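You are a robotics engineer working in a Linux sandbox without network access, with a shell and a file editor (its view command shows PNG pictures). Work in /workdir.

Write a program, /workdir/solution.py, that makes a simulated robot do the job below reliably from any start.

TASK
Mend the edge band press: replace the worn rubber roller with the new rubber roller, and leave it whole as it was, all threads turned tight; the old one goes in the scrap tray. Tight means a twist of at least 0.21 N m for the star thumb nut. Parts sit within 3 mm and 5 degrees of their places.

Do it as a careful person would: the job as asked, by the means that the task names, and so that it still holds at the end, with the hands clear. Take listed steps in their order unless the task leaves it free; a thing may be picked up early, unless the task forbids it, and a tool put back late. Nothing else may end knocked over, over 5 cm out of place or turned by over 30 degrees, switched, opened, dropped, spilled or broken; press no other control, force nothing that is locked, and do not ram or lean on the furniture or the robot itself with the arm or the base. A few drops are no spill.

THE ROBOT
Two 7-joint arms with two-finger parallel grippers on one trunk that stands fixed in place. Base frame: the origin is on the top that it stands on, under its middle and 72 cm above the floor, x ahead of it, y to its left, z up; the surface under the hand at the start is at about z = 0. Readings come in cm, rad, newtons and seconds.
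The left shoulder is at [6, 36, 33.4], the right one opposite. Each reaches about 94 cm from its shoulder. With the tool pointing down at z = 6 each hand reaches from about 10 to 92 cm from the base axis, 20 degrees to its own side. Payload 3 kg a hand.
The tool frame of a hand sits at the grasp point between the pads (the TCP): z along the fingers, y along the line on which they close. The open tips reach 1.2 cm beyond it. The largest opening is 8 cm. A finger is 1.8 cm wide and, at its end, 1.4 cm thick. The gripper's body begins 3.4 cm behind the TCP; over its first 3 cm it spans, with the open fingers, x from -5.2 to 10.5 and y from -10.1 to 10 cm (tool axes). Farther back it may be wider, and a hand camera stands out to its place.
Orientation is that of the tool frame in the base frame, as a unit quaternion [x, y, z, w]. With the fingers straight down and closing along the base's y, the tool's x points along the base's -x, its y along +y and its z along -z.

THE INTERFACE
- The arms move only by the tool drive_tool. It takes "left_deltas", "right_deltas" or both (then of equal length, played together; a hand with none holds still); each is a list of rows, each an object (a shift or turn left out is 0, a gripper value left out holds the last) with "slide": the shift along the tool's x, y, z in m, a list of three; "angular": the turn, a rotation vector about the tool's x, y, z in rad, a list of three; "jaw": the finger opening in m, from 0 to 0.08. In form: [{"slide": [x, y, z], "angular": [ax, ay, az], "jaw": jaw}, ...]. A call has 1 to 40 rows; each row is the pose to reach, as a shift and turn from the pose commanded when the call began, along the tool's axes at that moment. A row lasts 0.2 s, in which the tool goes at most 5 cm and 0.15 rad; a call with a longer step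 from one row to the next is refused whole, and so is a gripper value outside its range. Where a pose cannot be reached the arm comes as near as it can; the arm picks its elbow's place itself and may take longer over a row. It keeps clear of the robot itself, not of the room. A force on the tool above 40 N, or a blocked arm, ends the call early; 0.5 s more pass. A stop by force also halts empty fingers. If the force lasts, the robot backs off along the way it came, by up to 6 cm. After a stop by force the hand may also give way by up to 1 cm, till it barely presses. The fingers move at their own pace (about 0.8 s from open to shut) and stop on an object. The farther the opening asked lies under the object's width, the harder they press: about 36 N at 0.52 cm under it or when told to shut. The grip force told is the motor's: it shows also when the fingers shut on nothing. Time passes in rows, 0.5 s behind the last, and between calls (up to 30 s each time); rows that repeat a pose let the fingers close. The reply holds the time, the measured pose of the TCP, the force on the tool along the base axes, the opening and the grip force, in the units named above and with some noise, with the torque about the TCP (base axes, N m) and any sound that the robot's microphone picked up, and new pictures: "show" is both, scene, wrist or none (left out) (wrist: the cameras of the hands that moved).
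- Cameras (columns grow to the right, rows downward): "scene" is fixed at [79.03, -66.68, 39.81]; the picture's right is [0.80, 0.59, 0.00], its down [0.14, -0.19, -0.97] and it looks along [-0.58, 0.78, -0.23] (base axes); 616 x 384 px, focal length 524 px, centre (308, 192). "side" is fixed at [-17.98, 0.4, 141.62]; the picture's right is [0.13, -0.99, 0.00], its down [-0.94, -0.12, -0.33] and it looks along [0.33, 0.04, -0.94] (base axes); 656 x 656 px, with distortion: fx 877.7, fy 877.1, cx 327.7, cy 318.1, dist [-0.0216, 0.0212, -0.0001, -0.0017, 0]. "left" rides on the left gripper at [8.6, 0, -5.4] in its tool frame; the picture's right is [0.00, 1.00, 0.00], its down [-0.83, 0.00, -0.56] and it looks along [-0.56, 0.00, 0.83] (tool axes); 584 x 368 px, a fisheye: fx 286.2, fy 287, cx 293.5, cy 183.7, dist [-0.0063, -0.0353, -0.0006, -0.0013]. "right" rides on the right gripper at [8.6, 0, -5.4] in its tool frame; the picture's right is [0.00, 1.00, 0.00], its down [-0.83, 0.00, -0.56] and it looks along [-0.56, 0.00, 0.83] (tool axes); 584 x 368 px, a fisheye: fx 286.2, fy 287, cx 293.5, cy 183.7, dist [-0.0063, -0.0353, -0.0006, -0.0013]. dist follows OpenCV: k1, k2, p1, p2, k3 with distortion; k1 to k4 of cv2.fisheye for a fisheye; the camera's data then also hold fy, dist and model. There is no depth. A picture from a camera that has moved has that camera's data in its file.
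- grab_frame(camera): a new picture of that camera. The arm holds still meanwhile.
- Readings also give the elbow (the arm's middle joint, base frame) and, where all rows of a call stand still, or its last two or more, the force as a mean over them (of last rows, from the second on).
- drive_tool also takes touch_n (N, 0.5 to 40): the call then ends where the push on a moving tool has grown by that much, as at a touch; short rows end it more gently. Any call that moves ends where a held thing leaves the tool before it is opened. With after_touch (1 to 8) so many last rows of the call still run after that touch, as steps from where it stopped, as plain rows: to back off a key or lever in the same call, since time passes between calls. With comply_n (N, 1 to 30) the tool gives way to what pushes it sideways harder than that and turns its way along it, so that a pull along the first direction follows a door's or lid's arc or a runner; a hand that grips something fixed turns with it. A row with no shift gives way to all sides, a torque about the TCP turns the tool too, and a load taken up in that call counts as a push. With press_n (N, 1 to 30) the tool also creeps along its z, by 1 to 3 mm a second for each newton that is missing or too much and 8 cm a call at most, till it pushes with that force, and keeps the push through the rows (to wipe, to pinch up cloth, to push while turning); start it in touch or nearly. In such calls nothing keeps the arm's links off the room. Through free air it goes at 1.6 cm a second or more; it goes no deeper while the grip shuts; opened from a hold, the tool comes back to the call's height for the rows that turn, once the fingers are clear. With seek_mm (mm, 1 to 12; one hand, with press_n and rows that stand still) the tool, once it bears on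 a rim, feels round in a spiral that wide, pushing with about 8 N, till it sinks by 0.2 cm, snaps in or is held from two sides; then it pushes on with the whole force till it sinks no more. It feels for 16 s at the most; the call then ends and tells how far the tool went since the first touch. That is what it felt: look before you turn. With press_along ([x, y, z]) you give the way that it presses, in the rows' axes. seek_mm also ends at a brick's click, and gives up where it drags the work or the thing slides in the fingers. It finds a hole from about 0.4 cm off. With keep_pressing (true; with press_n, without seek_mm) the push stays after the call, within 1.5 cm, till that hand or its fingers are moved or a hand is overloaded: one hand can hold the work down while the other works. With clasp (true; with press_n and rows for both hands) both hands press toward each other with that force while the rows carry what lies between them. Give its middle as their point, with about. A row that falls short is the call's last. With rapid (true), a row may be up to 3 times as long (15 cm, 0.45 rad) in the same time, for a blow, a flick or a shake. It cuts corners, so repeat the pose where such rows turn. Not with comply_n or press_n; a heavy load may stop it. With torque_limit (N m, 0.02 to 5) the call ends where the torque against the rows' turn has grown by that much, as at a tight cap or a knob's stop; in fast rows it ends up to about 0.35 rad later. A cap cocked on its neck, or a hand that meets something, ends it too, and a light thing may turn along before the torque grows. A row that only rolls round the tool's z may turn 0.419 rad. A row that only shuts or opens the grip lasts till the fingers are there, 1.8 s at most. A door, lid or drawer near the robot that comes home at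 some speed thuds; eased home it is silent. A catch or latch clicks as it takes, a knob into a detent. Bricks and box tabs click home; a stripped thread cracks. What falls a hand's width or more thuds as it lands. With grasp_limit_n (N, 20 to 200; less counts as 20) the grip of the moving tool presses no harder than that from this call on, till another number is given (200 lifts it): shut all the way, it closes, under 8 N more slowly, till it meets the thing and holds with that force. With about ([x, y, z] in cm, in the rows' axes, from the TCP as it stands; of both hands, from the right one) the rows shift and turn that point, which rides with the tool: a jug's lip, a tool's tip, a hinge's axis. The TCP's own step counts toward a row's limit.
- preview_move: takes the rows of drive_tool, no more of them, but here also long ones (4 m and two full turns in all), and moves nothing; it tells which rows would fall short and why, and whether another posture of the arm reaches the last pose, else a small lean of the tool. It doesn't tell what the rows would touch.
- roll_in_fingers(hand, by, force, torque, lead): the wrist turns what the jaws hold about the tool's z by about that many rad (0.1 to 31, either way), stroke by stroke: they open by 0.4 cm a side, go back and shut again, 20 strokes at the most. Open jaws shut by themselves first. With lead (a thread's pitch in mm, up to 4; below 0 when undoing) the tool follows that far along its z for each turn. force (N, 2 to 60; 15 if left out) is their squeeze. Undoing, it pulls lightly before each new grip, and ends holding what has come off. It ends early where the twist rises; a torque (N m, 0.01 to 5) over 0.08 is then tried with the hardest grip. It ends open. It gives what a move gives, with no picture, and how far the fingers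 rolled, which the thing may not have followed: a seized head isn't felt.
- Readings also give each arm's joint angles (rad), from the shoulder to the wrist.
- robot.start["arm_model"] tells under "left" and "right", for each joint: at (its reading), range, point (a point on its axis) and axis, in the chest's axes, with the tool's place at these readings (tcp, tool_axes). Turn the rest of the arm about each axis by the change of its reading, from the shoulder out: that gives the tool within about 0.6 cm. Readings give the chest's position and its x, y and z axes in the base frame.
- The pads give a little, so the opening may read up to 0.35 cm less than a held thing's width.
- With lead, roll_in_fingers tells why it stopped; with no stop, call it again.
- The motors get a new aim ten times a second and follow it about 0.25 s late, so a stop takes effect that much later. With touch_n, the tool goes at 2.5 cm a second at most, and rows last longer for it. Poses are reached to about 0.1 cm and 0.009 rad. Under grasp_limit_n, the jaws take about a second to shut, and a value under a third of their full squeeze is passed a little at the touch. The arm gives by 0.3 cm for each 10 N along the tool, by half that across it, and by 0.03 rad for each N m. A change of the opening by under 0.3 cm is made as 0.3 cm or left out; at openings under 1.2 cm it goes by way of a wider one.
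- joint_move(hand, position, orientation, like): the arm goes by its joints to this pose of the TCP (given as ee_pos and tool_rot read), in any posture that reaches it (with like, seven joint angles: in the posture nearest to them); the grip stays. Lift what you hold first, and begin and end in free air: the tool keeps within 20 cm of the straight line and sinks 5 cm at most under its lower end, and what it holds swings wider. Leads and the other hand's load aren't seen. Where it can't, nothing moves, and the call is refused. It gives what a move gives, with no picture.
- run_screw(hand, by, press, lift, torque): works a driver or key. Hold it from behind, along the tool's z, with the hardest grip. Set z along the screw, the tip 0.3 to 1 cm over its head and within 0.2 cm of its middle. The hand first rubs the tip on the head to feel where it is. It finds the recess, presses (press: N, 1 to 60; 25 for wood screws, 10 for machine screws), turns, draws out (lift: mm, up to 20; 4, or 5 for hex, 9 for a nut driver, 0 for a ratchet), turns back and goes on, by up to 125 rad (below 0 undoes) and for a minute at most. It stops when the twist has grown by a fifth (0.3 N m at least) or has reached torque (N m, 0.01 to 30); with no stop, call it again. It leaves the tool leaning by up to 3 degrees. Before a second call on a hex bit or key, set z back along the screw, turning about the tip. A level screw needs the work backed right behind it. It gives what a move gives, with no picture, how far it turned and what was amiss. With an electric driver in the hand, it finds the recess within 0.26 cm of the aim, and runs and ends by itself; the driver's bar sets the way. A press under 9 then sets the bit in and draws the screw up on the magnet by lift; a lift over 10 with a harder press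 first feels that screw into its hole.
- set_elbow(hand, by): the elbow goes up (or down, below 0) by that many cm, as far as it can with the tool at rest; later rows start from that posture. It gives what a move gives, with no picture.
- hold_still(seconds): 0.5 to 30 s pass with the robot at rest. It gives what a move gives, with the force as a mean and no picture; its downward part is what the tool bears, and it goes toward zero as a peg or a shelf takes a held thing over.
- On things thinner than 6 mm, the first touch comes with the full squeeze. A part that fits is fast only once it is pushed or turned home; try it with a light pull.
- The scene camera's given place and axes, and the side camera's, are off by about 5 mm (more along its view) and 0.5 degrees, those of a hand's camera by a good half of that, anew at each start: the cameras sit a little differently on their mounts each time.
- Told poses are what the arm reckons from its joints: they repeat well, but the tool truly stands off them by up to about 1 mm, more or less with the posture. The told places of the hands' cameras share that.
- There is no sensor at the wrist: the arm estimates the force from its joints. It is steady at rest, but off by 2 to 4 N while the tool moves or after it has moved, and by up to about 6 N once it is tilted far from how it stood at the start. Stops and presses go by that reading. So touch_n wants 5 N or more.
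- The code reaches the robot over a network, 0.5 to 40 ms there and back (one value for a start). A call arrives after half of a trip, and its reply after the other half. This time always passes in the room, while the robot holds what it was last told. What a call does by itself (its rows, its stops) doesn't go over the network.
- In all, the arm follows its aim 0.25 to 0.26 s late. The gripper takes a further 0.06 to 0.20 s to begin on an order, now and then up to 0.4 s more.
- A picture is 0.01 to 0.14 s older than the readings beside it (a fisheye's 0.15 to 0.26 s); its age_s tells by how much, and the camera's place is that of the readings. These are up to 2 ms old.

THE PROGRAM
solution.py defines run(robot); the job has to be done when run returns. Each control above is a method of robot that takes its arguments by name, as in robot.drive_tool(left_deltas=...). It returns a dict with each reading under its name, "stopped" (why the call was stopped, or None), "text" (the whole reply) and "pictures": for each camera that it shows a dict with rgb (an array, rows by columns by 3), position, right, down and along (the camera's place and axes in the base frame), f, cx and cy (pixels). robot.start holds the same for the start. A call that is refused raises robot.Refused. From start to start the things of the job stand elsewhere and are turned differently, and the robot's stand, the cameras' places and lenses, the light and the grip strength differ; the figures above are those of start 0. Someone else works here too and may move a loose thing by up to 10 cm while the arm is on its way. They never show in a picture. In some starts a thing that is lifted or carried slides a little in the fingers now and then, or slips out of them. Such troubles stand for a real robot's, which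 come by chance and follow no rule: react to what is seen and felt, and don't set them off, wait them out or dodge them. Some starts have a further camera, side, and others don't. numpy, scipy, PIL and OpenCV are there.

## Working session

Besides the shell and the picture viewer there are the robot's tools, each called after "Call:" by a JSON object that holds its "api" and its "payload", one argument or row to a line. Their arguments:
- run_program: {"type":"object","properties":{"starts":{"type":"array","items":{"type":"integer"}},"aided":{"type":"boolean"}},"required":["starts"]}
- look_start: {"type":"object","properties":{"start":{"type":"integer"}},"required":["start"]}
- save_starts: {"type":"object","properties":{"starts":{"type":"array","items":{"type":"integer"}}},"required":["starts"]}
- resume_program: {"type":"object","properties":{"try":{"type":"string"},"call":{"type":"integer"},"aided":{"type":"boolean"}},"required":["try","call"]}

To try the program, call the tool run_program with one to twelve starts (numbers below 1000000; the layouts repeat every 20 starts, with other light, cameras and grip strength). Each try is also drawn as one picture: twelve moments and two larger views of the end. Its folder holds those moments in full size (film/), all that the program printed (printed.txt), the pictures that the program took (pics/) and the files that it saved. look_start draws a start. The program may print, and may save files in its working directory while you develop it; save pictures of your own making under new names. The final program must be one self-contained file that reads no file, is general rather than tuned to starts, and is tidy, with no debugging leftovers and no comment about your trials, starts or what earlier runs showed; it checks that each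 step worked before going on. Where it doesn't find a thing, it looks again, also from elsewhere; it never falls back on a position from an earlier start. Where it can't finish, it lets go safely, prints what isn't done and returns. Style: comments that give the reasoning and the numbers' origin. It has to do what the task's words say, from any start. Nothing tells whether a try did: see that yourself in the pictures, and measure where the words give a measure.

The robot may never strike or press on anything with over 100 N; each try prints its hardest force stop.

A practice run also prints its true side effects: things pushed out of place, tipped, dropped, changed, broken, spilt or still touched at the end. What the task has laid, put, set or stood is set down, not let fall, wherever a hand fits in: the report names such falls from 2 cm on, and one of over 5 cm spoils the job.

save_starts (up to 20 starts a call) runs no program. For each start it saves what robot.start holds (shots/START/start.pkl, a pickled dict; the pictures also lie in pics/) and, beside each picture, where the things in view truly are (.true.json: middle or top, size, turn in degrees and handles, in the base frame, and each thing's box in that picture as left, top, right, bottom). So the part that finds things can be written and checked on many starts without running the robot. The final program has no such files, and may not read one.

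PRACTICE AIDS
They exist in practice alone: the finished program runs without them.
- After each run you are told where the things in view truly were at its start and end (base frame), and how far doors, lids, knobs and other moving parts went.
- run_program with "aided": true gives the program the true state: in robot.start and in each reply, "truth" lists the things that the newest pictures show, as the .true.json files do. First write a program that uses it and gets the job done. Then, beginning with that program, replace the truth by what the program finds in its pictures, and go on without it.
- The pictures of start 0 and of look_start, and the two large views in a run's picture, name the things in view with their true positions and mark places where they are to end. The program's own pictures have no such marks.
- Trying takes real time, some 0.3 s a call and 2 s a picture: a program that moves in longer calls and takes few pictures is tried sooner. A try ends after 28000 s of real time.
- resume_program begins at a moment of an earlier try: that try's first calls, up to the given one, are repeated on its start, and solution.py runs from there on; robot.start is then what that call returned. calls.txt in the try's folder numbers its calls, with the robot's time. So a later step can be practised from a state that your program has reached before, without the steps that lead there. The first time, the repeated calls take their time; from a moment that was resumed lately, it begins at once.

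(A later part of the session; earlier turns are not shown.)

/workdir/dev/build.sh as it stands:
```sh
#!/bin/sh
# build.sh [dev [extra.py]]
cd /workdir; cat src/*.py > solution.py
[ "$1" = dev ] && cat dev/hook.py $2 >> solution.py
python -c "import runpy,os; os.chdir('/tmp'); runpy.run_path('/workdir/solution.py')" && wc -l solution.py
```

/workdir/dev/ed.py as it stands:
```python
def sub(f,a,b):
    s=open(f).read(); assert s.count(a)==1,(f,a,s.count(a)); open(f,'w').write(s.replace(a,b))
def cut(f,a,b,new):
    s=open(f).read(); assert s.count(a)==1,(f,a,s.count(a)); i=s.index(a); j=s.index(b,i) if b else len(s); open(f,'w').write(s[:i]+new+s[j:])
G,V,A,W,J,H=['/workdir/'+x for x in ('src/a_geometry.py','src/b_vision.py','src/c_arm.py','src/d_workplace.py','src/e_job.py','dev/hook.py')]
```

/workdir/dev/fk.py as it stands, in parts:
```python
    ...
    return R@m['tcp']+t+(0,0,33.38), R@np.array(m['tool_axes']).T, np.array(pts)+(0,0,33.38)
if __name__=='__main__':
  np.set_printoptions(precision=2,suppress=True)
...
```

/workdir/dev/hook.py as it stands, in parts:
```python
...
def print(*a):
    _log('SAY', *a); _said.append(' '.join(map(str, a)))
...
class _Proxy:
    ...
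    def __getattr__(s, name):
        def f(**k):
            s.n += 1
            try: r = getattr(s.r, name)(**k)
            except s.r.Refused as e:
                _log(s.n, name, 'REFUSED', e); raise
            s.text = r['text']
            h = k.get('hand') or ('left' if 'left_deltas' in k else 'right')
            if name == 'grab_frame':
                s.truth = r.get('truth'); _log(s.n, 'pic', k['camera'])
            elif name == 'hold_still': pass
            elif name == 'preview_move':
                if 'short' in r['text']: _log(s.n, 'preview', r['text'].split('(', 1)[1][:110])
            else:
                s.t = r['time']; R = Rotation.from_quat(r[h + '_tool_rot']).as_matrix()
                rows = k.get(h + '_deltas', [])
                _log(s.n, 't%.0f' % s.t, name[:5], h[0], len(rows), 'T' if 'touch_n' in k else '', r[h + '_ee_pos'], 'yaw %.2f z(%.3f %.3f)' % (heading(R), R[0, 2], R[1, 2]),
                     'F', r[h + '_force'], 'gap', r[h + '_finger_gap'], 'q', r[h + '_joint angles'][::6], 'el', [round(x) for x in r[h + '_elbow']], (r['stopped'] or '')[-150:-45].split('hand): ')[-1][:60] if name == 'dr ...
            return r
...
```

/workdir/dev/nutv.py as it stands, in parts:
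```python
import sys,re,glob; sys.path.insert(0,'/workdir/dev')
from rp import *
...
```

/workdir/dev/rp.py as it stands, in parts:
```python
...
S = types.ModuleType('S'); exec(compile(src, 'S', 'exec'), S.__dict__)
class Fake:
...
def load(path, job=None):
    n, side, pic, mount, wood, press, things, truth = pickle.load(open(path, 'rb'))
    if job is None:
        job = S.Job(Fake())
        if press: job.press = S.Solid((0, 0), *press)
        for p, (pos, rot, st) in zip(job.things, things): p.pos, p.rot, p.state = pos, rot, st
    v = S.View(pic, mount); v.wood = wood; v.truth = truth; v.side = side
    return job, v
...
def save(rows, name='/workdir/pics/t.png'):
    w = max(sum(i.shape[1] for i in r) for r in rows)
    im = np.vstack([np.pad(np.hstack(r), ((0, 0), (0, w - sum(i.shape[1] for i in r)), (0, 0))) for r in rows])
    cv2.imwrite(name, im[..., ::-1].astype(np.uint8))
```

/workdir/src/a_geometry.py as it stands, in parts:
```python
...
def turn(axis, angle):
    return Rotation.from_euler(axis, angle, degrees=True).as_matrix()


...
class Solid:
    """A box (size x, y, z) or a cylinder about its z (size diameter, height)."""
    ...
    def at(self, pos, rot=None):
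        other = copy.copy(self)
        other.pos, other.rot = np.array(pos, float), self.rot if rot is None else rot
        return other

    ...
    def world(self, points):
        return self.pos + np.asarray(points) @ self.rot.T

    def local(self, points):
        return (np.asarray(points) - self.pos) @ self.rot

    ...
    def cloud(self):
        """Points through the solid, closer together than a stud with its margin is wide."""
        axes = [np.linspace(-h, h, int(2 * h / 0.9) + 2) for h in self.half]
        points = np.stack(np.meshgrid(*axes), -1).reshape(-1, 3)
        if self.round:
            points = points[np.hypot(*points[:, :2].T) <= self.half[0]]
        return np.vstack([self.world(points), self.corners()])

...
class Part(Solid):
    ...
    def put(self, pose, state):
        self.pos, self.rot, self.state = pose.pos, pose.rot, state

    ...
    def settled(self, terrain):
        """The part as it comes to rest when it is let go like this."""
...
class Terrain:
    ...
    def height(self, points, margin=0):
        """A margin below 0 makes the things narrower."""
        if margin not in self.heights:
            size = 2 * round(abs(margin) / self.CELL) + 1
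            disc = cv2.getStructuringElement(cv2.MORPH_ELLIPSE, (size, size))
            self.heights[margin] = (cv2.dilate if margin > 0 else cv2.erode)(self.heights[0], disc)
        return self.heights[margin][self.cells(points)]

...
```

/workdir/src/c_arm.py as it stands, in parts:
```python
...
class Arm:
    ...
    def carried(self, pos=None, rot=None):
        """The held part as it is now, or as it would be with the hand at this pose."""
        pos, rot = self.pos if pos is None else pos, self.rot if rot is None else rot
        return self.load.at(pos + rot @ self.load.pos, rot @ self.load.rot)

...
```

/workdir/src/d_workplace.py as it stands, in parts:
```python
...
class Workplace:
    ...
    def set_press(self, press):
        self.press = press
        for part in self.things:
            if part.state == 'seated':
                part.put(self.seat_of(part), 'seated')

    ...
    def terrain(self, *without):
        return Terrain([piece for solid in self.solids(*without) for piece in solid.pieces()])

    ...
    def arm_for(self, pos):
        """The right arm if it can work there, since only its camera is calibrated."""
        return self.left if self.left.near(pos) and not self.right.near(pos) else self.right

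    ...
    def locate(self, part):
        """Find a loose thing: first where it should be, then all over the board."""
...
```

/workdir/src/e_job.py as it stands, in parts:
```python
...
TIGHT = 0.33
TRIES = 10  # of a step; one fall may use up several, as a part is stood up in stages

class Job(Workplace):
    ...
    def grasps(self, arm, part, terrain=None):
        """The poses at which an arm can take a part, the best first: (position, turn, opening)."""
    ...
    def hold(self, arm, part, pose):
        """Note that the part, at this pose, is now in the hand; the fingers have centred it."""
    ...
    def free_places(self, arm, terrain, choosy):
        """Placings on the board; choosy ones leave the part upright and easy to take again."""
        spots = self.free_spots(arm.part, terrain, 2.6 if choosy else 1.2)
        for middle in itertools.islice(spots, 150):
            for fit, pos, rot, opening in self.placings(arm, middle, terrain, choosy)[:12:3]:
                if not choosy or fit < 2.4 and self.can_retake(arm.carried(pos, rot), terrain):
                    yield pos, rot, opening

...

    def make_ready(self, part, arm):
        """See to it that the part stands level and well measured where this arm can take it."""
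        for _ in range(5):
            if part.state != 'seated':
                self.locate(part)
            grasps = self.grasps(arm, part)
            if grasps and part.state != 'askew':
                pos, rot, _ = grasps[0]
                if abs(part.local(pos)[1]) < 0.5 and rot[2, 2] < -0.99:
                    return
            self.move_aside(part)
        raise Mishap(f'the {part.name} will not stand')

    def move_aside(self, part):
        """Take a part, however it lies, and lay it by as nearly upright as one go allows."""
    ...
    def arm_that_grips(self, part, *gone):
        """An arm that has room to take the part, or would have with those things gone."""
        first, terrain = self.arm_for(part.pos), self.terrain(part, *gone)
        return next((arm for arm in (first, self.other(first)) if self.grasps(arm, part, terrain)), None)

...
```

```bash
cd /workdir; ls runs/037_start113/film; python - <<'EOF'
from PIL import Image
import glob
fs=sorted(glob.glob('/workdir/runs/037_start113/film/*.png'))
s=Image.new('RGB',(1280,400))
for i,f in enumerate((fs[0],fs[-1])): s.paste(Image.open(f),(640*i,0))
s.save('/tmp/a.png')
EOF
ls shots | wc -l; python - <<'EOF'
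import glob,json,numpy as np
out=[]
for d in sorted(glob.glob('/workdir/shots/*'),key=lambda d:int(d.split('/')[-1])):
    T={}
    for f in glob.glob(d+'/**/*.true.json',recursive=True):
        j=json.load(open(f)); j=j if isinstance(j,list) else j.get('things',j)
        for t in j: T[t['name']]=t
    c=lambda n: np.array(T[n].get('centre') or T[n].get('top')) if n in T else np.full(3,np.nan)
    g=c('finger guard')
    out.append('%s:%s/%s'%(d.split('/')[-1],np.round((c('new rubber roller')-g)[:2]).tolist(),np.round((c('scrap')-g)[:2]).tolist()))
print(' '.join(out).replace('.0','').replace(', ',','))
EOF
```

```text
00_0s.png
01_37s.png
02_64s.png
03_109s.png
04_160s.png
05_250s.png
06_308s.png
07_429s.png
08_586s.png
09_771s.png
10_855s.png
11_981s.png
20
0:[-7,-19]/[1,-32] 1:[-3,-19]/[1,-32] 2:[-8,-19]/[1,-32] 3:[0,-22]/[1,-32] 4:[5,-20]/[1,-32] 5:[-7,-21]/[1,-32] 6:[-8,-17]/[4,-25] 7:[-13,-21]/[2,-24] 8:[-2,-21]/[1,-32] 9:[5,-21]/[1,-32] 10:[-5,-22]/[1,-32] 11:[2,-18]/[1,-32] 12:[5,-18]/[1,-32] 13:[9,-4]/[1,-32] 14:[0,-17]/[1,-32] 15:[8,-17]/[1,-32] 16:[3,-18]/[1,-32] 17:[6,-21]/[-7,-26] 18:[-0,-16]/[1,-32] 19:[-12,-25]/[1,-32]
```

View /tmp/a.png

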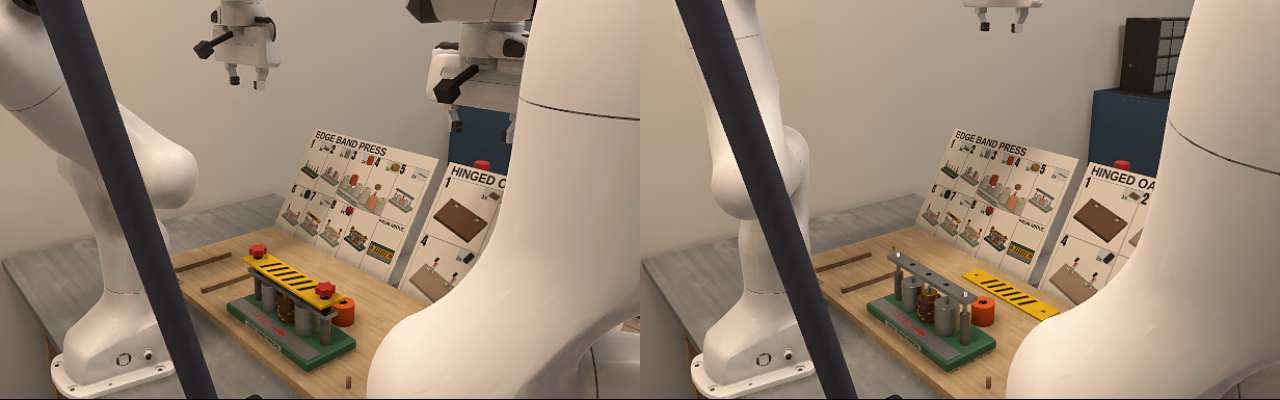

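```bash
cd /workdir; ls -d runs/*_start{13,33,53,73,93} 2>/dev/null; grep -E "^(STEP|EXAM|SAY)" runs/029_start93/log.txt | cut -c1-100 | head -34; cat dev/rp.py | head -40
```

```text
runs/004_start13
runs/007_start13
runs/008_start13
runs/013_start13
runs/014_start13
runs/016_start13
runs/026_start73
runs/029_start93
STEP 0 t0 survey
STEP 36 t37 stand_new_roller
EXAM new roller True level [37.07 18.88  3.8 ] lean 0 yaw -0.14 ('TRUE', [37.1, 18.8, 3.8], 0, -66.0
STEP 44 t47 take_off star nut
STEP 75 t144 take_off star nut
STEP 106 t239 take_off finger guard
STEP 127 t271 take_off spacer sleeve
STEP 147 t299 take_off spacer sleeve
STEP 166 t328 take_off yoke
STEP 187 t357 take_off brass collar
STEP 207 t386 scrap worn roller
EXAM scrap tray True level [28.96 -8.86  3.55] lean 0 yaw 0.38 ('TRUE', [28.9, -9.0, 3.6], 0, -90.0,
EXAM scrap tray True level [29.04 -8.89  3.55] lean 0 yaw -179.82 ('TRUE', [28.9, -9.0, 3.6], 0, -90
EXAM worn roller True level [28.87 -8.74  4.2 ] lean 0 yaw 1.52 ('TRUE', [28.9, -8.8, 4.2], 0, -120.
STEP 243 t433 put_on new roller
EXAM new roller True level [37.04 18.9   3.8 ] lean 0 yaw -2.04 ('TRUE', [37.1, 18.8, 3.8], 0, -66.0
STEP 272 t474 put_on brass collar
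EXAM brass collar True level [42.03 -3.8   2.4 ] lean 0 yaw -2.45 ('TRUE', [42.0, -3.9, 2.4], 0, -60
STEP 300 t514 put_on yoke
EXAM yoke True level [41.94 29.18  2.2 ] lean 0 yaw 0.23 ('TRUE', [42.0, 29.1, 2.2], 0, -90.0, 'err'
EXAM finger guard True level [47.91 23.23  2.05] lean 0 yaw 0.28 ('TRUE', [47.9, 23.2, 2.1], 0, -90.
EXAM yoke True level [41.94 29.2   2.2 ] lean 0 yaw 0.21 ('TRUE', [42.0, 29.1, 2.2], 0, -90.0, 'err'
EXAM yoke True level [40.83 23.22  2.2 ] lean 0 yaw 0.33 ('TRUE', [40.9, 23.1, 2.2], 0, -90.0, 'err'
STEP 378 t627 put_on spacer sleeve
EXAM spacer sleeve True level [45.02  7.11  2.7 ] lean 0 yaw -21.84 ('TRUE', [45.1, 7.1, 2.7], 0, -5
STEP 408 t669 put_on spacer sleeve
EXAM spacer sleeve True level [37.87 -0.76  2.7 ] lean 0 yaw 85.79 ('TRUE', [37.9, -0.9, 2.7], 0, -5
STEP 439 t710 put_on finger guard
EXAM finger guard True level [48.92 23.3   2.05] lean 0 yaw 0.21 ('TRUE', [48.9, 23.2, 2.1], 0, -90.
EXAM finger guard True level [48.33 23.96  2.05] lean 0 yaw 0.46 ('TRUE', [48.3, 23.9, 2.1], 0, -90.
EXAM finger guard True level [47.99 23.33  2.05] lean 0 yaw 0.01 ('TRUE', [48.0, 23.2, 2.1], 0, -90.
STEP 506 t793 put_on star nut
EXAM star nut True level [42.91  2.24  2.85] lean 0 yaw -0.93 ('TRUE', [43.0, 2.1, 2.9], 0, 95.0, 'e
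STEP 547 t929 put_on star nut
"""Offline replay helpers: load saved views into a Job."""
import pickle, sys, glob, types, numpy as np, cv2
src = ''.join(open(f).read() for f in sorted(glob.glob('/workdir/src/*.py')))
S = types.ModuleType('S'); exec(compile(src, 'S', 'exec'), S.__dict__)
class Fake:
    start = pickle.load(open('/workdir/shots/0/start.pkl', 'rb'))
def load(path, job=None):
    n, side, pic, mount, wood, press, things, truth = pickle.load(open(path, 'rb'))
    if job is None:
        job = S.Job(Fake())
        if press: job.press = S.Solid((0, 0), *press)
        for p, (pos, rot, st) in zip(job.things, things): p.pos, p.rot, p.state = pos, rot, st
    v = S.View(pic, mount); v.wood = wood; v.truth = truth; v.side = side
    return job, v
PAL = dict(wood=(200,170,120), red=(255,0,0), orange=(255,130,0), yellow=(255,255,0), green=(0,170,0), blue=(0,0,255), brown=(110,50,20), steel=(200,200,220), black=(0,0,0))
def classes(v):
    out = np.zeros(v.rgb.shape, np.uint8)
    for k in S.COLOURS: out[v.coloured((k,))] = PAL.get(k, (255, 0, 255))
    return out
def draw(v, img, part, col=(0,255,0), s=1, o=(0, 0)):
    px = (v.project(part.shown().outline(v.eye)) - o + 0.5) * s
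    cv2.polylines(img, [np.rint(px).astype(np.int32)], True, col, 1)
def crop(v, img, pos, r=45, s=3):
    c = np.rint(v.project(pos)).astype(int); pad = cv2.copyMakeBorder(img.astype(np.uint8), 300, 300, 300, 300, 0)
    return cv2.resize(pad[c[1]-r+300:c[1]+r+300, c[0]-r+300:c[0]+r+300], None, fx=s, fy=s, interpolation=cv2.INTER_NEAREST), c - r
def save(rows, name='/workdir/pics/t.png'):
    w = max(sum(i.shape[1] for i in r) for r in rows)
    im = np.vstack([np.pad(np.hstack(r), ((0, 0), (0, w - sum(i.shape[1] for i in r)), (0, 0))) for r in rows])
    cv2.imwrite(name, im[..., ::-1].astype(np.uint8))
```

```bash
cd /workdir; python - <<'EOF'
import sys; sys.path.insert(0,'dev')
from ed import *
sub(J, '''    def make_ready(self, part, arm):
''', '''    def clear_spot(self, part):
        """Move off what lies where a long part is to be laid by, as it hardly fits elsewhere.

        The hand is 20 wide, and there are only 24 between the press and the leaflets.
        """
        for other in self.things:
            if other.state in ('level', 'askew') and other is not self.tray:
                away = np.abs(self.press.local(other.cloud())[:, :2] - part.spot)
                # The fingers need room beside it; at its ends it can shift a little itself.
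                if np.all(away < part.half[:2] + (BERTH, 1), axis=1).any():
                    self.locate(other)
                    self.move_aside(other)

    def make_ready(self, part, arm):
''')
sub(J, '''        if part.state != 'seated':
            self.locate(part)
        self.move_aside(part)
''', '''        if part.state != 'seated':
            self.locate(part)
        elif not part.round:
            self.clear_spot(part)
        self.move_aside(part)
''')
sub(J, "2.6 if choosy else 1.2", "BERTH if choosy else 1.2")
sub(J, '''TRIES = 10 ''', '''BERTH = 2.6  # of bare board round a part that is laid by: an open finger, and 0.45 to spare
TRIES = 10 ''')
EOF
sed -n 1,12p src/e_job.py; grep -n "BERTH" src/*.py; dev/build.sh dev
```

```text
# ----------------------------------------------------------------- the job

STROKE = 4.7  # rad; as much as the wrist can turn in one go
# The job asks for 0.21 N m.  The torque reading is off by up to 0.1 N m, and the fingers
# slip on the star at about 0.5 N m.
TIGHT = 0.33
BERTH = 2.6  # of bare board round a part that is laid by: an open finger, and 0.45 to spare
TRIES = 10  # of a step; one fall may use up several, as a part is stood up in stages


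class Job(Workplace):

src/e_job.py:7:BERTH = 2.6  # of bare board round a part that is laid by: an open finger, and 0.45 to spare
src/e_job.py:205:        spots = self.free_spots(arm.part, terrain, BERTH if choosy else 1.2)
src/e_job.py:229:                if np.all(away < part.half[:2] + (BERTH, 1), axis=1).any():
2068 solution.py
```

Call:
{"api": "run_program", "payload": {
  "starts": [113,93,15],
  "aided": true
}}

```text
start 113: the program ran to its end; ended at 1045 s after 545 calls; force stops 0; side effects: none; picture: runs/038_start113/film.png
truly, at the start (base frame, cm): steel roller middle [27.9, 28.0, 6.8], turned -90.0 degrees; steel roller middle [27.9, 18.0, 6.8], turned -90.0 degrees; new rubber roller middle [37.1, 18.8, 3.8], turned -66.0 degrees; brass collar middle [27.9, 23.0, 8.8], turned -90.0 degrees; roller yoke middle [27.9, 23.0, 9.8], turned -90.0 degrees; spacer sleeve middle [27.9, 32.8, 11.1], turned -90.0 degrees; spacer sleeve middle [27.9, 13.2, 11.1], turned -90.0 degrees; finger guard middle [27.9, 23.0, 12.3], turned -90.0 degrees; star thumb nut middle [27.9, 32.8, 13.6], turned -90.0 degrees; star thumb nut middle [27.9, 13.2, 13.6], turned -90.0 degrees; worn rubber roller middle [27.9, 23.0, 6.2], turned -90.0 degrees; scrap top [28.9, -9.0, 2.2], turned -90.0 degrees; hinge leaflet middle [64.4, 0.5, 13.3], turned -90.0 degrees; lid middle [81.0, 21.0, 23.6], turned 70.0 degrees; scrap tray middle [28.9, -9.0, 3.6], turned -90.0 degrees; press leaflet middle [64.4, 45.5, 13.3], turned -90.0 degrees
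truly, at the end (base frame, cm): steel roller middle [27.9, 28.0, 6.8], turned -90.0 degrees; steel roller middle [27.9, 18.0, 6.8], turned -90.0 degrees; new rubber roller middle [27.9, 23.0, 6.2], turned -47.0 degrees; brass collar middle [27.9, 23.0, 8.8], turned -91.0 degrees; roller yoke middle [27.9, 23.0, 9.8], turned -90.0 degrees; spacer sleeve middle [27.9, 32.8, 11.1], turned -90.0 degrees; spacer sleeve middle [27.9, 13.2, 11.1], turned -81.0 degrees; finger guard middle [28.0, 23.0, 12.3], turned -90.0 degrees; star thumb nut middle [27.9, 32.8, 13.6], turned -54.0 degrees; star thumb nut middle [27.9, 13.2, 13.6], turned -125.0 degrees; worn rubber roller middle [29.1, -8.9, 4.2], turned -120.0 degrees; scrap top [28.9, -9.0, 2.2], turned -90.0 degrees; lid middle [81.0, 21.0, 23.6], turned 70.0 degrees
1 messages; last: The press is mended, and the worn roller is in the scrap tray.

start 93: the program ran to its end; ended at 1020 s after 547 calls; force stops 0; side effects: none; picture: runs/038_start93/film.png
truly, at the start (base frame, cm): steel roller middle [27.9, 28.0, 6.8], turned -90.0 degrees; steel roller middle [27.9, 18.0, 6.8], turned -90.0 degrees; new rubber roller middle [37.1, 18.8, 3.8], turned -66.0 degrees; brass collar middle [27.9, 23.0, 8.8], turned -90.0 degrees; roller yoke middle [27.9, 23.0, 9.8], turned -90.0 degrees; spacer sleeve middle [27.9, 32.8, 11.1], turned -90.0 degrees; spacer sleeve middle [27.9, 13.2, 11.1], turned -90.0 degrees; finger guard middle [27.9, 23.0, 12.3], turned -90.0 degrees; star thumb nut middle [27.9, 32.8, 13.6], turned -90.0 degrees; star thumb nut middle [27.9, 13.2, 13.6], turned -90.0 degrees; worn rubber roller middle [27.9, 23.0, 6.2], turned -90.0 degrees; scrap top [28.9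, -9.0, 2.2], turned -90.0 degrees; hinge leaflet middle [64.4, 0.5, 13.3], turned -90.0 degrees; lid middle [81.0, 21.0, 23.6], turned 70.0 degrees; press leaflet middle [64.4, 45.5, 13.3], turned -90.0 degrees; press base middle [27.4, 23.0, 7.8], turned -90.0 degrees
truly, at the end (base frame, cm): steel roller middle [27.9, 28.0, 6.8], turned -90.0 degrees; steel roller middle [27.9, 18.0, 6.8], turned -90.0 degrees; new rubber roller middle [27.9, 23.0, 6.2], turned -86.0 degrees; brass collar middle [27.9, 23.0, 8.8], turned -50.0 degrees; roller yoke middle [27.9, 23.1, 9.8], turned -90.0 degrees; spacer sleeve middle [27.9, 32.8, 11.1], turned -56.0 degrees; spacer sleeve middle [27.9, 13.2, 11.1], turned -50.0 degrees; finger guard middle [27.9, 23.0, 12.3], turned -90.0 degrees; star thumb nut middle [27.9, 32.8, 13.6], turned -44.0 degrees; star thumb nut middle [27.9, 13.2, 13.6], turned -18.0 degrees; worn rubber roller middle [28.9, -8.9, 4.2], turned -120.0 degrees; scrap top [28.9, -9.0, 2.2], turned -90.0 degrees; lid middle [81.0, 21.0, 23.6], turned 70.0 degrees
1 messages; last: The press is mended, and the worn roller is in the scrap tray.

start 15: the program ran to its end; ended at 1107 s after 598 calls; force stops 0; side effects: none; picture: runs/038_start15/film.png
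truly, at the start (base frame, cm): steel roller middle [27.9, 18.0, 6.8], turned -90.0 degrees; steel roller middle [27.9, 8.0, 6.8], turned -90.0 degrees; new rubber roller middle [36.3, -3.7, 3.8], turned -101.0 degrees; brass collar middle [27.9, 13.0, 8.8], turned -90.0 degrees; roller yoke middle [27.9, 13.0, 9.8], turned -90.0 degrees; spacer sleeve middle [27.9, 22.8, 11.1], turned -90.0 degrees; finger guard middle [27.9, 13.0, 12.3], turned -90.0 degrees; star thumb nut middle [27.9, 22.8, 13.6], turned -90.0 degrees; star thumb nut middle [27.9, 3.2, 13.6], turned -90.0 degrees; worn rubber roller middle [27.9, 13.0, 6.2], turned -90.0 degrees; scrap top [28.9, -19.0, 2.2], turned -90.0 degrees; press leaflet middle [64.4, 35.5, 13.3], turned -90.0 degrees; lid middle [81.0, 11.0, 23.6], turned 70.0 degrees; hinge leaflet middle [64.4, -9.5, 13.3], turned -90.0 degrees; white spirit bottle middle [81.0, 11.0, 12.2], turned 70.0 degrees; press job board middle [36.9, 13.0, 1.9], turned -90.0 degrees
truly, at the end (base frame, cm): steel roller middle [27.9, 17.9, 6.8], turned -90.0 degrees; steel roller middle [27.9, 7.9, 6.8], turned -90.0 degrees; new rubber roller middle [27.8, 12.9, 6.2], turned -81.0 degrees; brass collar middle [27.8, 12.9, 8.8], turned 80.0 degrees; roller yoke middle [27.8, 12.9, 9.8], turned -90.0 degrees; spacer sleeve middle [27.9, 22.7, 11.1], turned -61.0 degrees; spacer sleeve middle [27.8, 3.1, 11.1], turned -40.0 degrees; finger guard middle [27.8, 13.0, 12.3], turned -90.0 degrees; star thumb nut middle [27.9, 22.7, 13.6], turned -121.0 degrees; star thumb nut middle [27.9, 3.1, 13.6], turned -134.0 degrees; worn rubber roller middle [29.3, -19.3, 4.2], turned -90.0 degrees; scrap top [29.0, -19.1, 2.2], turned -90.0 degrees
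truly, parts that move: clamp screw turns from 0 (shut) to 1080 (open) degrees: 0 at the start, 0 to 0 on the way, 0 at the end
1 messages; last: The press is mended, and the worn roller is in the scrap tray.
```

```bash
cd /workdir; nproc; cat > dev/mc.py <<'EOF'
import sys; sys.path.insert(0,'/workdir/dev')
from rp import *
import itertools, multiprocessing as mp
def one(seed):
    r=np.random.default_rng(seed); job=S.Job(Fake()); notes=[]
    for p in job.stack: p.state='seated'
    job.set_press(S.Solid((0,0),(r.choice([22.9,27.9]),r.choice([3,8,13,18,23]),0),np.eye(3)))
    def drop(part,home,far):
        while True:
            a,d=r.uniform(0,6.3),far*r.uniform()**.5
            pos=job.press.world([home[0]+d*np.cos(a),home[1]+d*np.sin(a),S.BOARD+part.half[2]])
            pose=part.at(pos,S.turn('z',r.uniform(0,360))); t=job.terrain()
            if t.height(pose.cloud(),0.6).max()<S.BOARD+.1 and t.height(pos)>1: part.put(pose,'level'); return
    drop(job.tray,(1,-32),16); drop(job.new,(-3,-19.5),22)
    head='%d press %s tray %s new %s'%(seed,job.press.pos[:2],np.round(job.press.local(job.tray.pos)[:2]),np.round(job.press.local(job.new.pos)[:2]))
    def move(part):
        arm=job.arm_that_grips(part)
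        if not arm: notes.append('NOGRIP '+part.name); return
        pos,rot,_=job.grasps(arm,part)[0]
        arm.reading=dict(arm.reading); arm.reading[arm.side+'_ee_pos']=pos; arm.reading[arm.side+'_tool_rot']=S.Rotation.from_matrix(rot).as_quat()
        job.hold(arm,part,part); t=job.terrain()
        for choosy in (True,False):
            pl=next(job.free_places(arm,t,choosy),None)
            if pl:
                part.put(arm.carried(*pl[:2]).settled(t),'level'); arm.load=None
                q=job.press.local(part.pos)
                if not choosy or (part.round and abs(q[1])<15.5): notes.append('%s %s at %s'%(part.name,'ok' if choosy else 'tight',np.round(q[:2])))
                return
        notes.append('NOPLACE '+part.name); arm.load=None
    job.move_aside=move; job.locate=lambda p:None
    g=job.grasps(job.right,job.new)
    if not g or g[0][1][2,2]>-0.99: move(job.new)
    for part in job.stack[:-1]:
        if not part.round: job.clear_spot(part)
        move(part)
    if job.arm_for(job.tray.pos) is job.left: move(job.worn)
    return head,notes
if __name__=='__main__':
    cv2.setNumThreads(1); n=0
    with mp.Pool(4) as p:
        for head,notes in p.imap(one,range(int(sys.argv[1]),int(sys.argv[2]))):
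            n+=1
            if notes: print(head,'|','; '.join(notes),flush=True)
    print(n,'cases')
EOF
OMP_NUM_THREADS=1 timeout 560 python dev/mc.py 0 100 2>&1 | cut -c1-200 | tail -50
```

```text
2
74 press [22.9 23. ] tray [ 15. -34.] new [ 9. -2.] | brass collar tight at [ 12. -24.]
76 press [27.9 23. ] tray [ 14. -33.] new [  8. -14.] | new roller ok at [ 10. -13.]
100 cases
```

```bash
cd /workdir; cat dev/exp_drop.py; cat dev/exp_nut.py; dev/build.sh dev dev/exp_nut.py
```

```text
# practice: let the load fall at a random moment of some carries
_follow = Arm.follow
def _extra(px, J):
    global _rng
    _rng = np.random.default_rng(int(abs(px.start['right_ee_pos'][0] * 100 + px.start['left_ee_pos'][1] * 1000)) + SEED)
_count = {}
def follow(self, poses, step):
    if self.load and len(poses) > 3 and self.part.name in DROP and _count.get(id(self.part), 0) < MOST and _rng.random() < CHANCE:
        _count[id(self.part)] = _count.get(id(self.part), 0) + 1
        poses = self.thinned(poses, step, 0.13)[:38]
        k = _rng.integers(1, len(poses) + 1)
        rows = self.rows(poses[:k + 2]); rows[max(0, min(k, len(rows)) - 1)]['jaw'] = (self.load.width + 0.6) / 100
        self.call('drive_tool', **{f'{self.side}_deltas': rows + rows[-1:]})
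        part, self.load = self.carried(), None
        self.opening = part.width + 0.6
        _log('DROP', part.name, np.round(part.pos, 1))
        raise Slip(self, part)
    return _follow(self, poses, step)
Arm.follow = follow
DROP, MOST, CHANCE, SEED = ('star nut', 'finger guard', 'spacer sleeve', 'yoke', 'brass collar', 'worn roller', 'new roller'), 1, 0.45, 0

# practice: let nuts and spacers fall, from some height, while they are carried
_follow = Arm.follow
def _extra(px, J):
    global _rng
    _rng = np.random.default_rng(int(abs(px.start['right_ee_pos'][0] * 100 + px.start['left_ee_pos'][1] * 1000)) + SEED)
_count = {}
def follow(self, poses, step):
    if self.load and len(poses) > 3 and self.part.name in DROP and _count.get(id(self.part), 0) < MOST and _rng.random() < CHANCE:
        _count[id(self.part)] = _count.get(id(self.part), 0) + 1
        poses = self.thinned(poses, step, 0.13)[:38]
        k = _rng.integers(1, len(poses) + 1)
        rows = self.rows(poses[:k + 2]); rows[max(0, min(k, len(rows)) - 1)]['jaw'] = (self.load.width + 0.6) / 100
        self.call('drive_tool', **{f'{self.side}_deltas': rows + rows[-1:]})
        part, self.load = self.carried(), None
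        self.opening = part.width + 0.6
        _log('DROP', part.name, np.round(part.pos, 1))
        raise Slip(self, part)
    return _follow(self, poses, step)
Arm.follow = follow
DROP, MOST, CHANCE, SEED = ('star nut', 'spacer sleeve'), 2, 0.5, 1
2089 solution.py
```

Call:
{"api": "run_program", "payload": {
  "starts": [202,206,208,210,213,217],
  "aided": true
}}

```text
start 202: the program ran to its end; ended at 1453 s after 861 calls; force stops 0; side effects: none; picture: runs/039_start202/film.png
truly, at the start (base frame, cm): steel roller middle [27.9, 18.0, 6.8], turned -90.0 degrees; steel roller middle [27.9, 8.0, 6.8], turned -90.0 degrees; new rubber roller middle [19.8, -5.6, 3.8], turned -106.0 degrees; brass collar middle [27.9, 13.0, 8.8], turned -90.0 degrees; roller yoke middle [27.9, 13.0, 9.8], turned -90.0 degrees; finger guard middle [27.9, 13.0, 12.3], turned -90.0 degrees; star thumb nut middle [27.9, 22.8, 13.6], turned -90.0 degrees; star thumb nut middle [27.9, 3.2, 13.6], turned -90.0 degrees; worn rubber roller middle [27.9, 13.0, 6.2], turned -90.0 degrees; scrap top [28.9, -19.0, 2.2], turned -90.0 degrees; hinge leaflet middle [64.4, -9.5, 13.3], turned -90.0 degrees; lid middle [81.0, 11.0, 23.6], turned 70.0 degrees; white spirit bottle middle [81.0, 11.0, 12.2], turned 70.0 degrees; press leaflet middle [64.4, 35.5, 13.3], turned -90.0 degrees; press job board middle [36.9, 13.0, 1.9], turned -90.0 degrees; scrap tray middle [28.9, -19.0, 3.6], turned -90.0 degrees
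truly, at the end (base frame, cm): steel roller middle [27.9, 18.0, 6.8], turned -90.0 degrees; steel roller middle [27.9, 8.0, 6.8], turned -90.0 degrees; new rubber roller middle [27.9, 13.0, 6.2], turned -85.0 degrees; brass collar middle [27.9, 13.1, 8.8], turned -85.0 degrees; roller yoke middle [27.8, 13.1, 9.8], turned -90.0 degrees; spacer sleeve middle [27.9, 3.2, 11.1], turned -143.0 degrees; finger guard middle [27.8, 13.1, 12.3], turned -90.0 degrees; star thumb nut middle [27.9, 22.8, 13.6], turned -146.0 degrees; star thumb nut middle [27.9, 3.2, 13.6], turned -111.0 degrees; worn rubber roller middle [29.2, -18.9, 4.2], turned -100.0 degrees; scrap top [28.9, -19.0, 2.2], turned -90.0 degrees
7 messages; last: The press is mended, and the worn roller is in the scrap tray.

start 206: the program ran to its end; ended at 608 s after 357 calls; force stops 0; side effects: none; picture: runs/039_start206/film.png
truly, at the start (base frame, cm): steel roller middle [22.9, 23.0, 6.8], turned -90.0 degrees; steel roller middle [22.9, 13.0, 6.8], turned -90.0 degrees; new rubber roller middle [15.1, 1.4, 3.8], turned 167.0 degrees; brass collar middle [22.9, 18.0, 8.8], turned -90.0 degrees; roller yoke middle [22.9, 18.0, 9.8], turned -90.0 degrees; spacer sleeve middle [22.9, 27.8, 11.1], turned -90.0 degrees; spacer sleeve middle [22.9, 8.2, 11.1], turned -90.0 degrees; finger guard middle [22.9, 18.0, 12.3], turned -90.0 degrees; star thumb nut middle [22.9, 27.8, 13.6], turned -90.0 degrees; star thumb nut middle [22.9, 8.2, 13.6], turned -90.0 degrees; worn rubber roller middle [22.9, 18.0, 6.2], turned -90.0 degrees; scrap top [27.2, -7.4, 2.2], turned 51.0 degrees; lid middle [76.0, 16.0, 23.6], turned 70.0 degrees; hinge leaflet middle [59.4, -4.5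, 13.3], turned -90.0 degrees; white spirit bottle middle [76.0, 16.0, 12.2], turned 70.0 degrees; press leaflet middle [59.4, 40.5, 13.3], turned -90.0 degrees
truly, at the end (base frame, cm): steel roller middle [22.9, 23.0, 6.8], turned -90.0 degrees; steel roller middle [22.9, 13.0, 6.8], turned -90.0 degrees; new rubber roller middle [15.1, 1.4, 3.8], turned 167.0 degrees; brass collar middle [22.9, 18.0, 8.8], turned -90.0 degrees; roller yoke middle [22.9, 18.0, 9.8], turned -90.0 degrees; spacer sleeve middle [49.8, 27.3, 2.7], turned -180.0 degrees; spacer sleeve middle [38.0, -7.9, 2.7], turned -141.0 degrees; finger guard middle [42.9, 18.0, 2.1], turned -90.0 degrees; star thumb nut middle [39.0, -1.9, 2.9], turned 157.0 degrees; star thumb nut middle [34.0, 1.1, 2.9], turned 134.0 degrees; worn rubber roller middle [22.9, 18.0, 6.2], turned -90.0 degrees; scrap top [27.2, -7.4, 2.2], turned 51.0 degrees; lid middle [76.0, 16.0, 23.6], turned 70.0 degrees
12 messages; last: Stopped, as a step failed 10 times.  Not done: spacer sleeve taken off, yoke taken off, brass collar taken off, worn roller put in the scrap tray, new

start 208: the program ran to its end; ended at 1570 s after 922 calls; force stops 0; side effects: none; picture: runs/039_start208/film.png
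truly, at the start (base frame, cm): steel roller middle [27.9, 18.0, 6.8], turned -90.0 degrees; steel roller middle [27.9, 8.0, 6.8], turned -90.0 degrees; new rubber roller middle [26.1, -8.3, 3.8], turned -45.0 degrees; brass collar middle [27.9, 13.0, 8.8], turned -90.0 degrees; roller yoke middle [27.9, 13.0, 9.8], turned -90.0 degrees; spacer sleeve middle [27.9, 22.8, 11.1], turned -90.0 degrees; spacer sleeve middle [27.9, 3.2, 11.1], turned -90.0 degrees; finger guard middle [27.9, 13.0, 12.3], turned -90.0 degrees; star thumb nut middle [27.9, 22.8, 13.6], turned -90.0 degrees; star thumb nut middle [27.9, 3.2, 13.6], turned -90.0 degrees; worn rubber roller middle [27.9, 13.0, 6.2], turned -90.0 degrees; scrap top [28.9, -19.0, 2.2], turned -90.0 degrees; hinge leaflet middle [64.4, -9.5, 13.3], turned -90.0 degrees; lid middle [81.0, 11.0, 23.6], turned 70.0 degrees; press leaflet middle [64.4, 35.5, 13.3], turned -90.0 degrees; white spirit bottle middle [81.0, 11.0, 12.2], turned 70.0 degrees
truly, at the end (base frame, cm): steel roller middle [27.8, 18.0, 6.8], turned -90.0 degrees; steel roller middle [27.8, 8.0, 6.8], turned -90.0 degrees; new rubber roller middle [27.8, 13.0, 6.2], turned -35.0 degrees; brass collar middle [27.9, 13.0, 8.8], turned -89.0 degrees; roller yoke middle [27.8, 13.0, 9.8], turned -90.0 degrees; spacer sleeve middle [27.8, 22.7, 11.1], turned -117.0 degrees; spacer sleeve middle [27.8, 3.1, 11.1], turned -117.0 degrees; finger guard middle [27.8, 13.0, 12.3], turned -90.0 degrees; star thumb nut middle [27.8, 22.8, 13.6], turned -34.0 degrees; star thumb nut middle [27.8, 3.2, 13.6], turned -97.0 degrees; worn rubber roller middle [29.1, -19.2, 4.2], turned -100.0 degrees; scrap top [28.9, -19.1, 2.2], turned -90.0 degrees
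9 messages; last: The press is mended, and the worn roller is in the scrap tray.

start 210: the program ran to its end; ended at 1660 s after 962 calls; force stops 1, the hardest at 40 N; side effects: none; picture: runs/039_start210/film.png
truly, at the start (base frame, cm): steel roller middle [27.9, 18.0, 6.8], turned -90.0 degrees; steel roller middle [27.9, 8.0, 6.8], turned -90.0 degrees; new rubber roller middle [22.8, -9.0, 3.8], turned -108.0 degrees; brass collar middle [27.9, 13.0, 8.8], turned -90.0 degrees; roller yoke middle [27.9, 13.0, 9.8], turned -90.0 degrees; spacer sleeve middle [27.9, 22.8, 11.1], turned -90.0 degrees; spacer sleeve middle [27.9, 3.2, 11.1], turned -90.0 degrees; finger guard middle [27.9, 13.0, 12.3], turned -90.0 degrees; star thumb nut middle [27.9, 22.8, 13.6], turned -90.0 degrees; star thumb nut middle [27.9, 3.2, 13.6], turned -90.0 degrees; worn rubber roller middle [27.9, 13.0, 6.2], turned -90.0 degrees; scrap top [28.9, -19.0, 2.2], turned -90.0 degrees; press leaflet middle [64.4, 35.5, 13.3], turned -90.0 degrees; hinge leaflet middle [64.4, -9.5, 13.3], turned -90.0 degrees; lid middle [81.0, 11.0, 23.6], turned 70.0 degrees; press job board middle [36.9, 13.0, 1.9], turned -90.0 degrees
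truly, at the end (base frame, cm): steel roller middle [27.9, 18.0, 6.8], turned -90.0 degrees; steel roller middle [27.9, 8.0, 6.8], turned -90.0 degrees; new rubber roller middle [27.9, 12.9, 6.2], turned -128.0 degrees; brass collar middle [27.9, 13.0, 8.8], turned -90.0 degrees; roller yoke middle [27.9, 12.9, 9.8], turned -90.0 degrees; spacer sleeve middle [27.9, 22.8, 11.1], turned -97.0 degrees; spacer sleeve middle [27.9, 3.1, 11.1], turned -50.0 degrees; finger guard middle [27.8, 13.0, 12.3], turned -90.0 degrees; star thumb nut middle [27.9, 22.8, 13.6], turned 41.0 degrees; star thumb nut middle [27.9, 3.2, 13.6], turned 13.0 degrees; worn rubber roller middle [28.9, -19.3, 4.2], turned -81.0 degrees; scrap top [28.9, -19.0, 2.2], turned -90.0 degrees
9 messages; last: The press is mended, and the worn roller is in the scrap tray.

start 213: the program ran to its end; ended at 1243 s after 692 calls; force stops 0; side effects: none; picture: runs/039_start213/film.png
truly, at the start (base frame, cm): steel roller middle [27.9, 28.0, 6.8], turned -90.0 degrees; steel roller middle [27.9, 18.0, 6.8], turned -90.0 degrees; new rubber roller middle [37.1, 18.8, 3.8], turned -66.0 degrees; brass collar middle [27.9, 23.0, 8.8], turned -90.0 degrees; roller yoke middle [27.9, 23.0, 9.8], turned -90.0 degrees; spacer sleeve middle [27.9, 32.8, 11.1], turned -90.0 degrees; spacer sleeve middle [27.9, 13.2, 11.1], turned -90.0 degrees; finger guard middle [27.9, 23.0, 12.3], turned -90.0 degrees; star thumb nut middle [27.9, 32.8, 13.6], turned -90.0 degrees; star thumb nut middle [27.9, 13.2, 13.6], turned -90.0 degrees; worn rubber roller middle [27.9, 23.0, 6.2], turned -90.0 degrees; scrap top [28.9, -9.0, 2.2], turned -90.0 degrees; hinge leaflet middle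 [64.4, 0.5, 13.3], turned -90.0 degrees; press leaflet middle [64.4, 45.5, 13.3], turned -90.0 degrees; lid middle [81.0, 21.0, 23.6], turned 70.0 degrees; press base middle [27.4, 23.0, 7.8], turned -90.0 degrees
truly, at the end (base frame, cm): steel roller middle [27.9, 28.0, 6.8], turned -90.0 degrees; steel roller middle [28.0, 18.0, 6.8], turned -90.0 degrees; new rubber roller middle [28.0, 23.0, 6.2], turned -86.0 degrees; brass collar middle [27.9, 23.0, 8.8], turned -120.0 degrees; roller yoke middle [28.0, 23.0, 9.8], turned -90.0 degrees; spacer sleeve middle [28.0, 32.9, 11.1], turned -59.0 degrees; spacer sleeve middle [27.9, 13.3, 11.1], turned -61.0 degrees; finger guard middle [28.0, 23.0, 12.3], turned -90.0 degrees; star thumb nut middle [27.9, 32.8, 13.6], turned 24.0 degrees; star thumb nut middle [28.0, 13.2, 13.6], turned 17.0 degrees; worn rubber roller middle [29.2, -9.0, 4.2], turned -120.0 degrees; scrap top [28.9, -9.0, 2.2], turned -90.0 degrees; lid middle [81.0, 21.0, 23.6], turned 70.0 degrees
5 messages; last: The press is mended, and the worn roller is in the scrap tray.

start 217: the program ran to its end; ended at 1152 s after 677 calls; force stops 0; side effects: none; picture: runs/039_start217/film.png
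truly, at the start (base frame, cm): steel roller middle [27.9, 8.0, 6.8], turned -90.0 degrees; steel roller middle [27.9, -2.0, 6.8], turned -90.0 degrees; new rubber roller middle [34.1, -18.3, 3.8], turned -110.0 degrees; brass collar middle [27.9, 3.0, 8.8], turned -90.0 degrees; roller yoke middle [27.9, 3.0, 9.8], turned -90.0 degrees; spacer sleeve middle [27.9, 12.8, 11.1], turned -90.0 degrees; spacer sleeve middle [27.9, -6.8, 11.1], turned -90.0 degrees; finger guard middle [27.9, 3.0, 12.3], turned -90.0 degrees; star thumb nut middle [27.9, 12.8, 13.6], turned -90.0 degrees; star thumb nut middle [27.9, -6.8, 13.6], turned -90.0 degrees; worn rubber roller middle [27.9, 3.0, 6.2], turned -90.0 degrees; scrap top [21.1, -22.6, 2.2], turned 146.0 degrees; hinge leaflet middle [64.4, -19.5, 13.3], turned -90.0 degrees; press leaflet middle [64.4, 25.5, 13.3], turned -90.0 degrees; lid middle [81.0, 1.0, 23.6], turned 70.0 degrees; scrap tray middle [21.1, -22.6, 3.6], turned 146.0 degrees
truly, at the end (base frame, cm): steel roller middle [27.9, 8.0, 6.8], turned -90.0 degrees; steel roller middle [27.9, -2.0, 6.8], turned -90.0 degrees; new rubber roller middle [27.9, 3.0, 6.2], turned -90.0 degrees; brass collar middle [27.9, 2.9, 8.8], turned 33.0 degrees; roller yoke middle [28.0, 3.0, 9.8], turned -90.0 degrees; spacer sleeve middle [28.0, 12.8, 11.1], turned 17.0 degrees; spacer sleeve middle [27.9, -6.9, 11.1], turned -35.0 degrees; finger guard middle [27.9, 3.0, 12.3], turned -90.0 degrees; star thumb nut middle [27.9, 12.8, 13.6], turned -65.0 degrees; star thumb nut middle [54.2, -13.4, 3.4], turned -35.0 degrees; worn rubber roller middle [21.1, -22.9, 4.2], turned -140.0 degrees; scrap top [21.1, -22.7, 2.2], turned 146.0 degrees
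4 messages; last: Stopped, as the star nut is not to be found.  Not done: star nut put on, work inspected.
```

```bash
cd /workdir; dev/st2.sh 039 | cut -c1-170
```

```text
== 039_start202
take_off star:  D14.5 a a
take_off spacer:  D <the spacer sleeve slipped out of the fi> l l D6.6 l l
put_on spacer:  D7.8 st:a ?(0/90)!5.9 a a D <the spacer sleeve slipped out of the fi> a a l
put_on star:  D7.1 l l
inspect:  The press is mended, and the worn roller is in the scrap tray.
== 039_start206
take_off star:  D10.1 l l
take_off spacer:  D13.7 ?(0/90)!23.5 ?(0/90)!39.7 ?!27.1 ?(0/90)!38.9 ?(0/90)!39.2 ?!27.0 ?(0/90)!23.5 ?!33.8 <the right arm refused an order (it foun> <the right arm ref
== 039_start208
take_off star:  D13.1 l l D4.7 l l
take_off star:  D14.1 a a
take_off spacer:  D12.1 ?!8.7 l l D4.6 l
put_on spacer:  D9.4 l l D8.1 l
put_on star:  D6.5 a a l a l
inspect:  The press is mended, and the worn roller is in the scrap tray.
== 039_start210
take_off star:  D10.6 l l
take_off spacer:  D <the spacer sleeve slipped out of the fi> l l
put_on spacer:  D13.1 l l D15.6 l l l <the fingers did not close on the spacer> a!1.1 l
put_on star:  D16.9 l l
put_on star:  D10.9 l l D16.7 a a a a l
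inspect:  The press is mended, and the worn roller is in the scrap tray.
== 039_start213
put_on finger:  <the finger guard slipped out of the fin> l
put_on star:  D11.1 l l l
put_on star:  D9.6 l D16.7 l l
inspect:  The press is mended, and the worn roller is in the scrap tray.
== 039_start217
take_off star:  D15.5 a l
put_on yoke:  <the yoke slipped out of the fingers.> l l
put_on star:  D16.8 ?!19.8 ?!19.8 Stopped, as the star nut is not to be found.  Not done: star nut p
```

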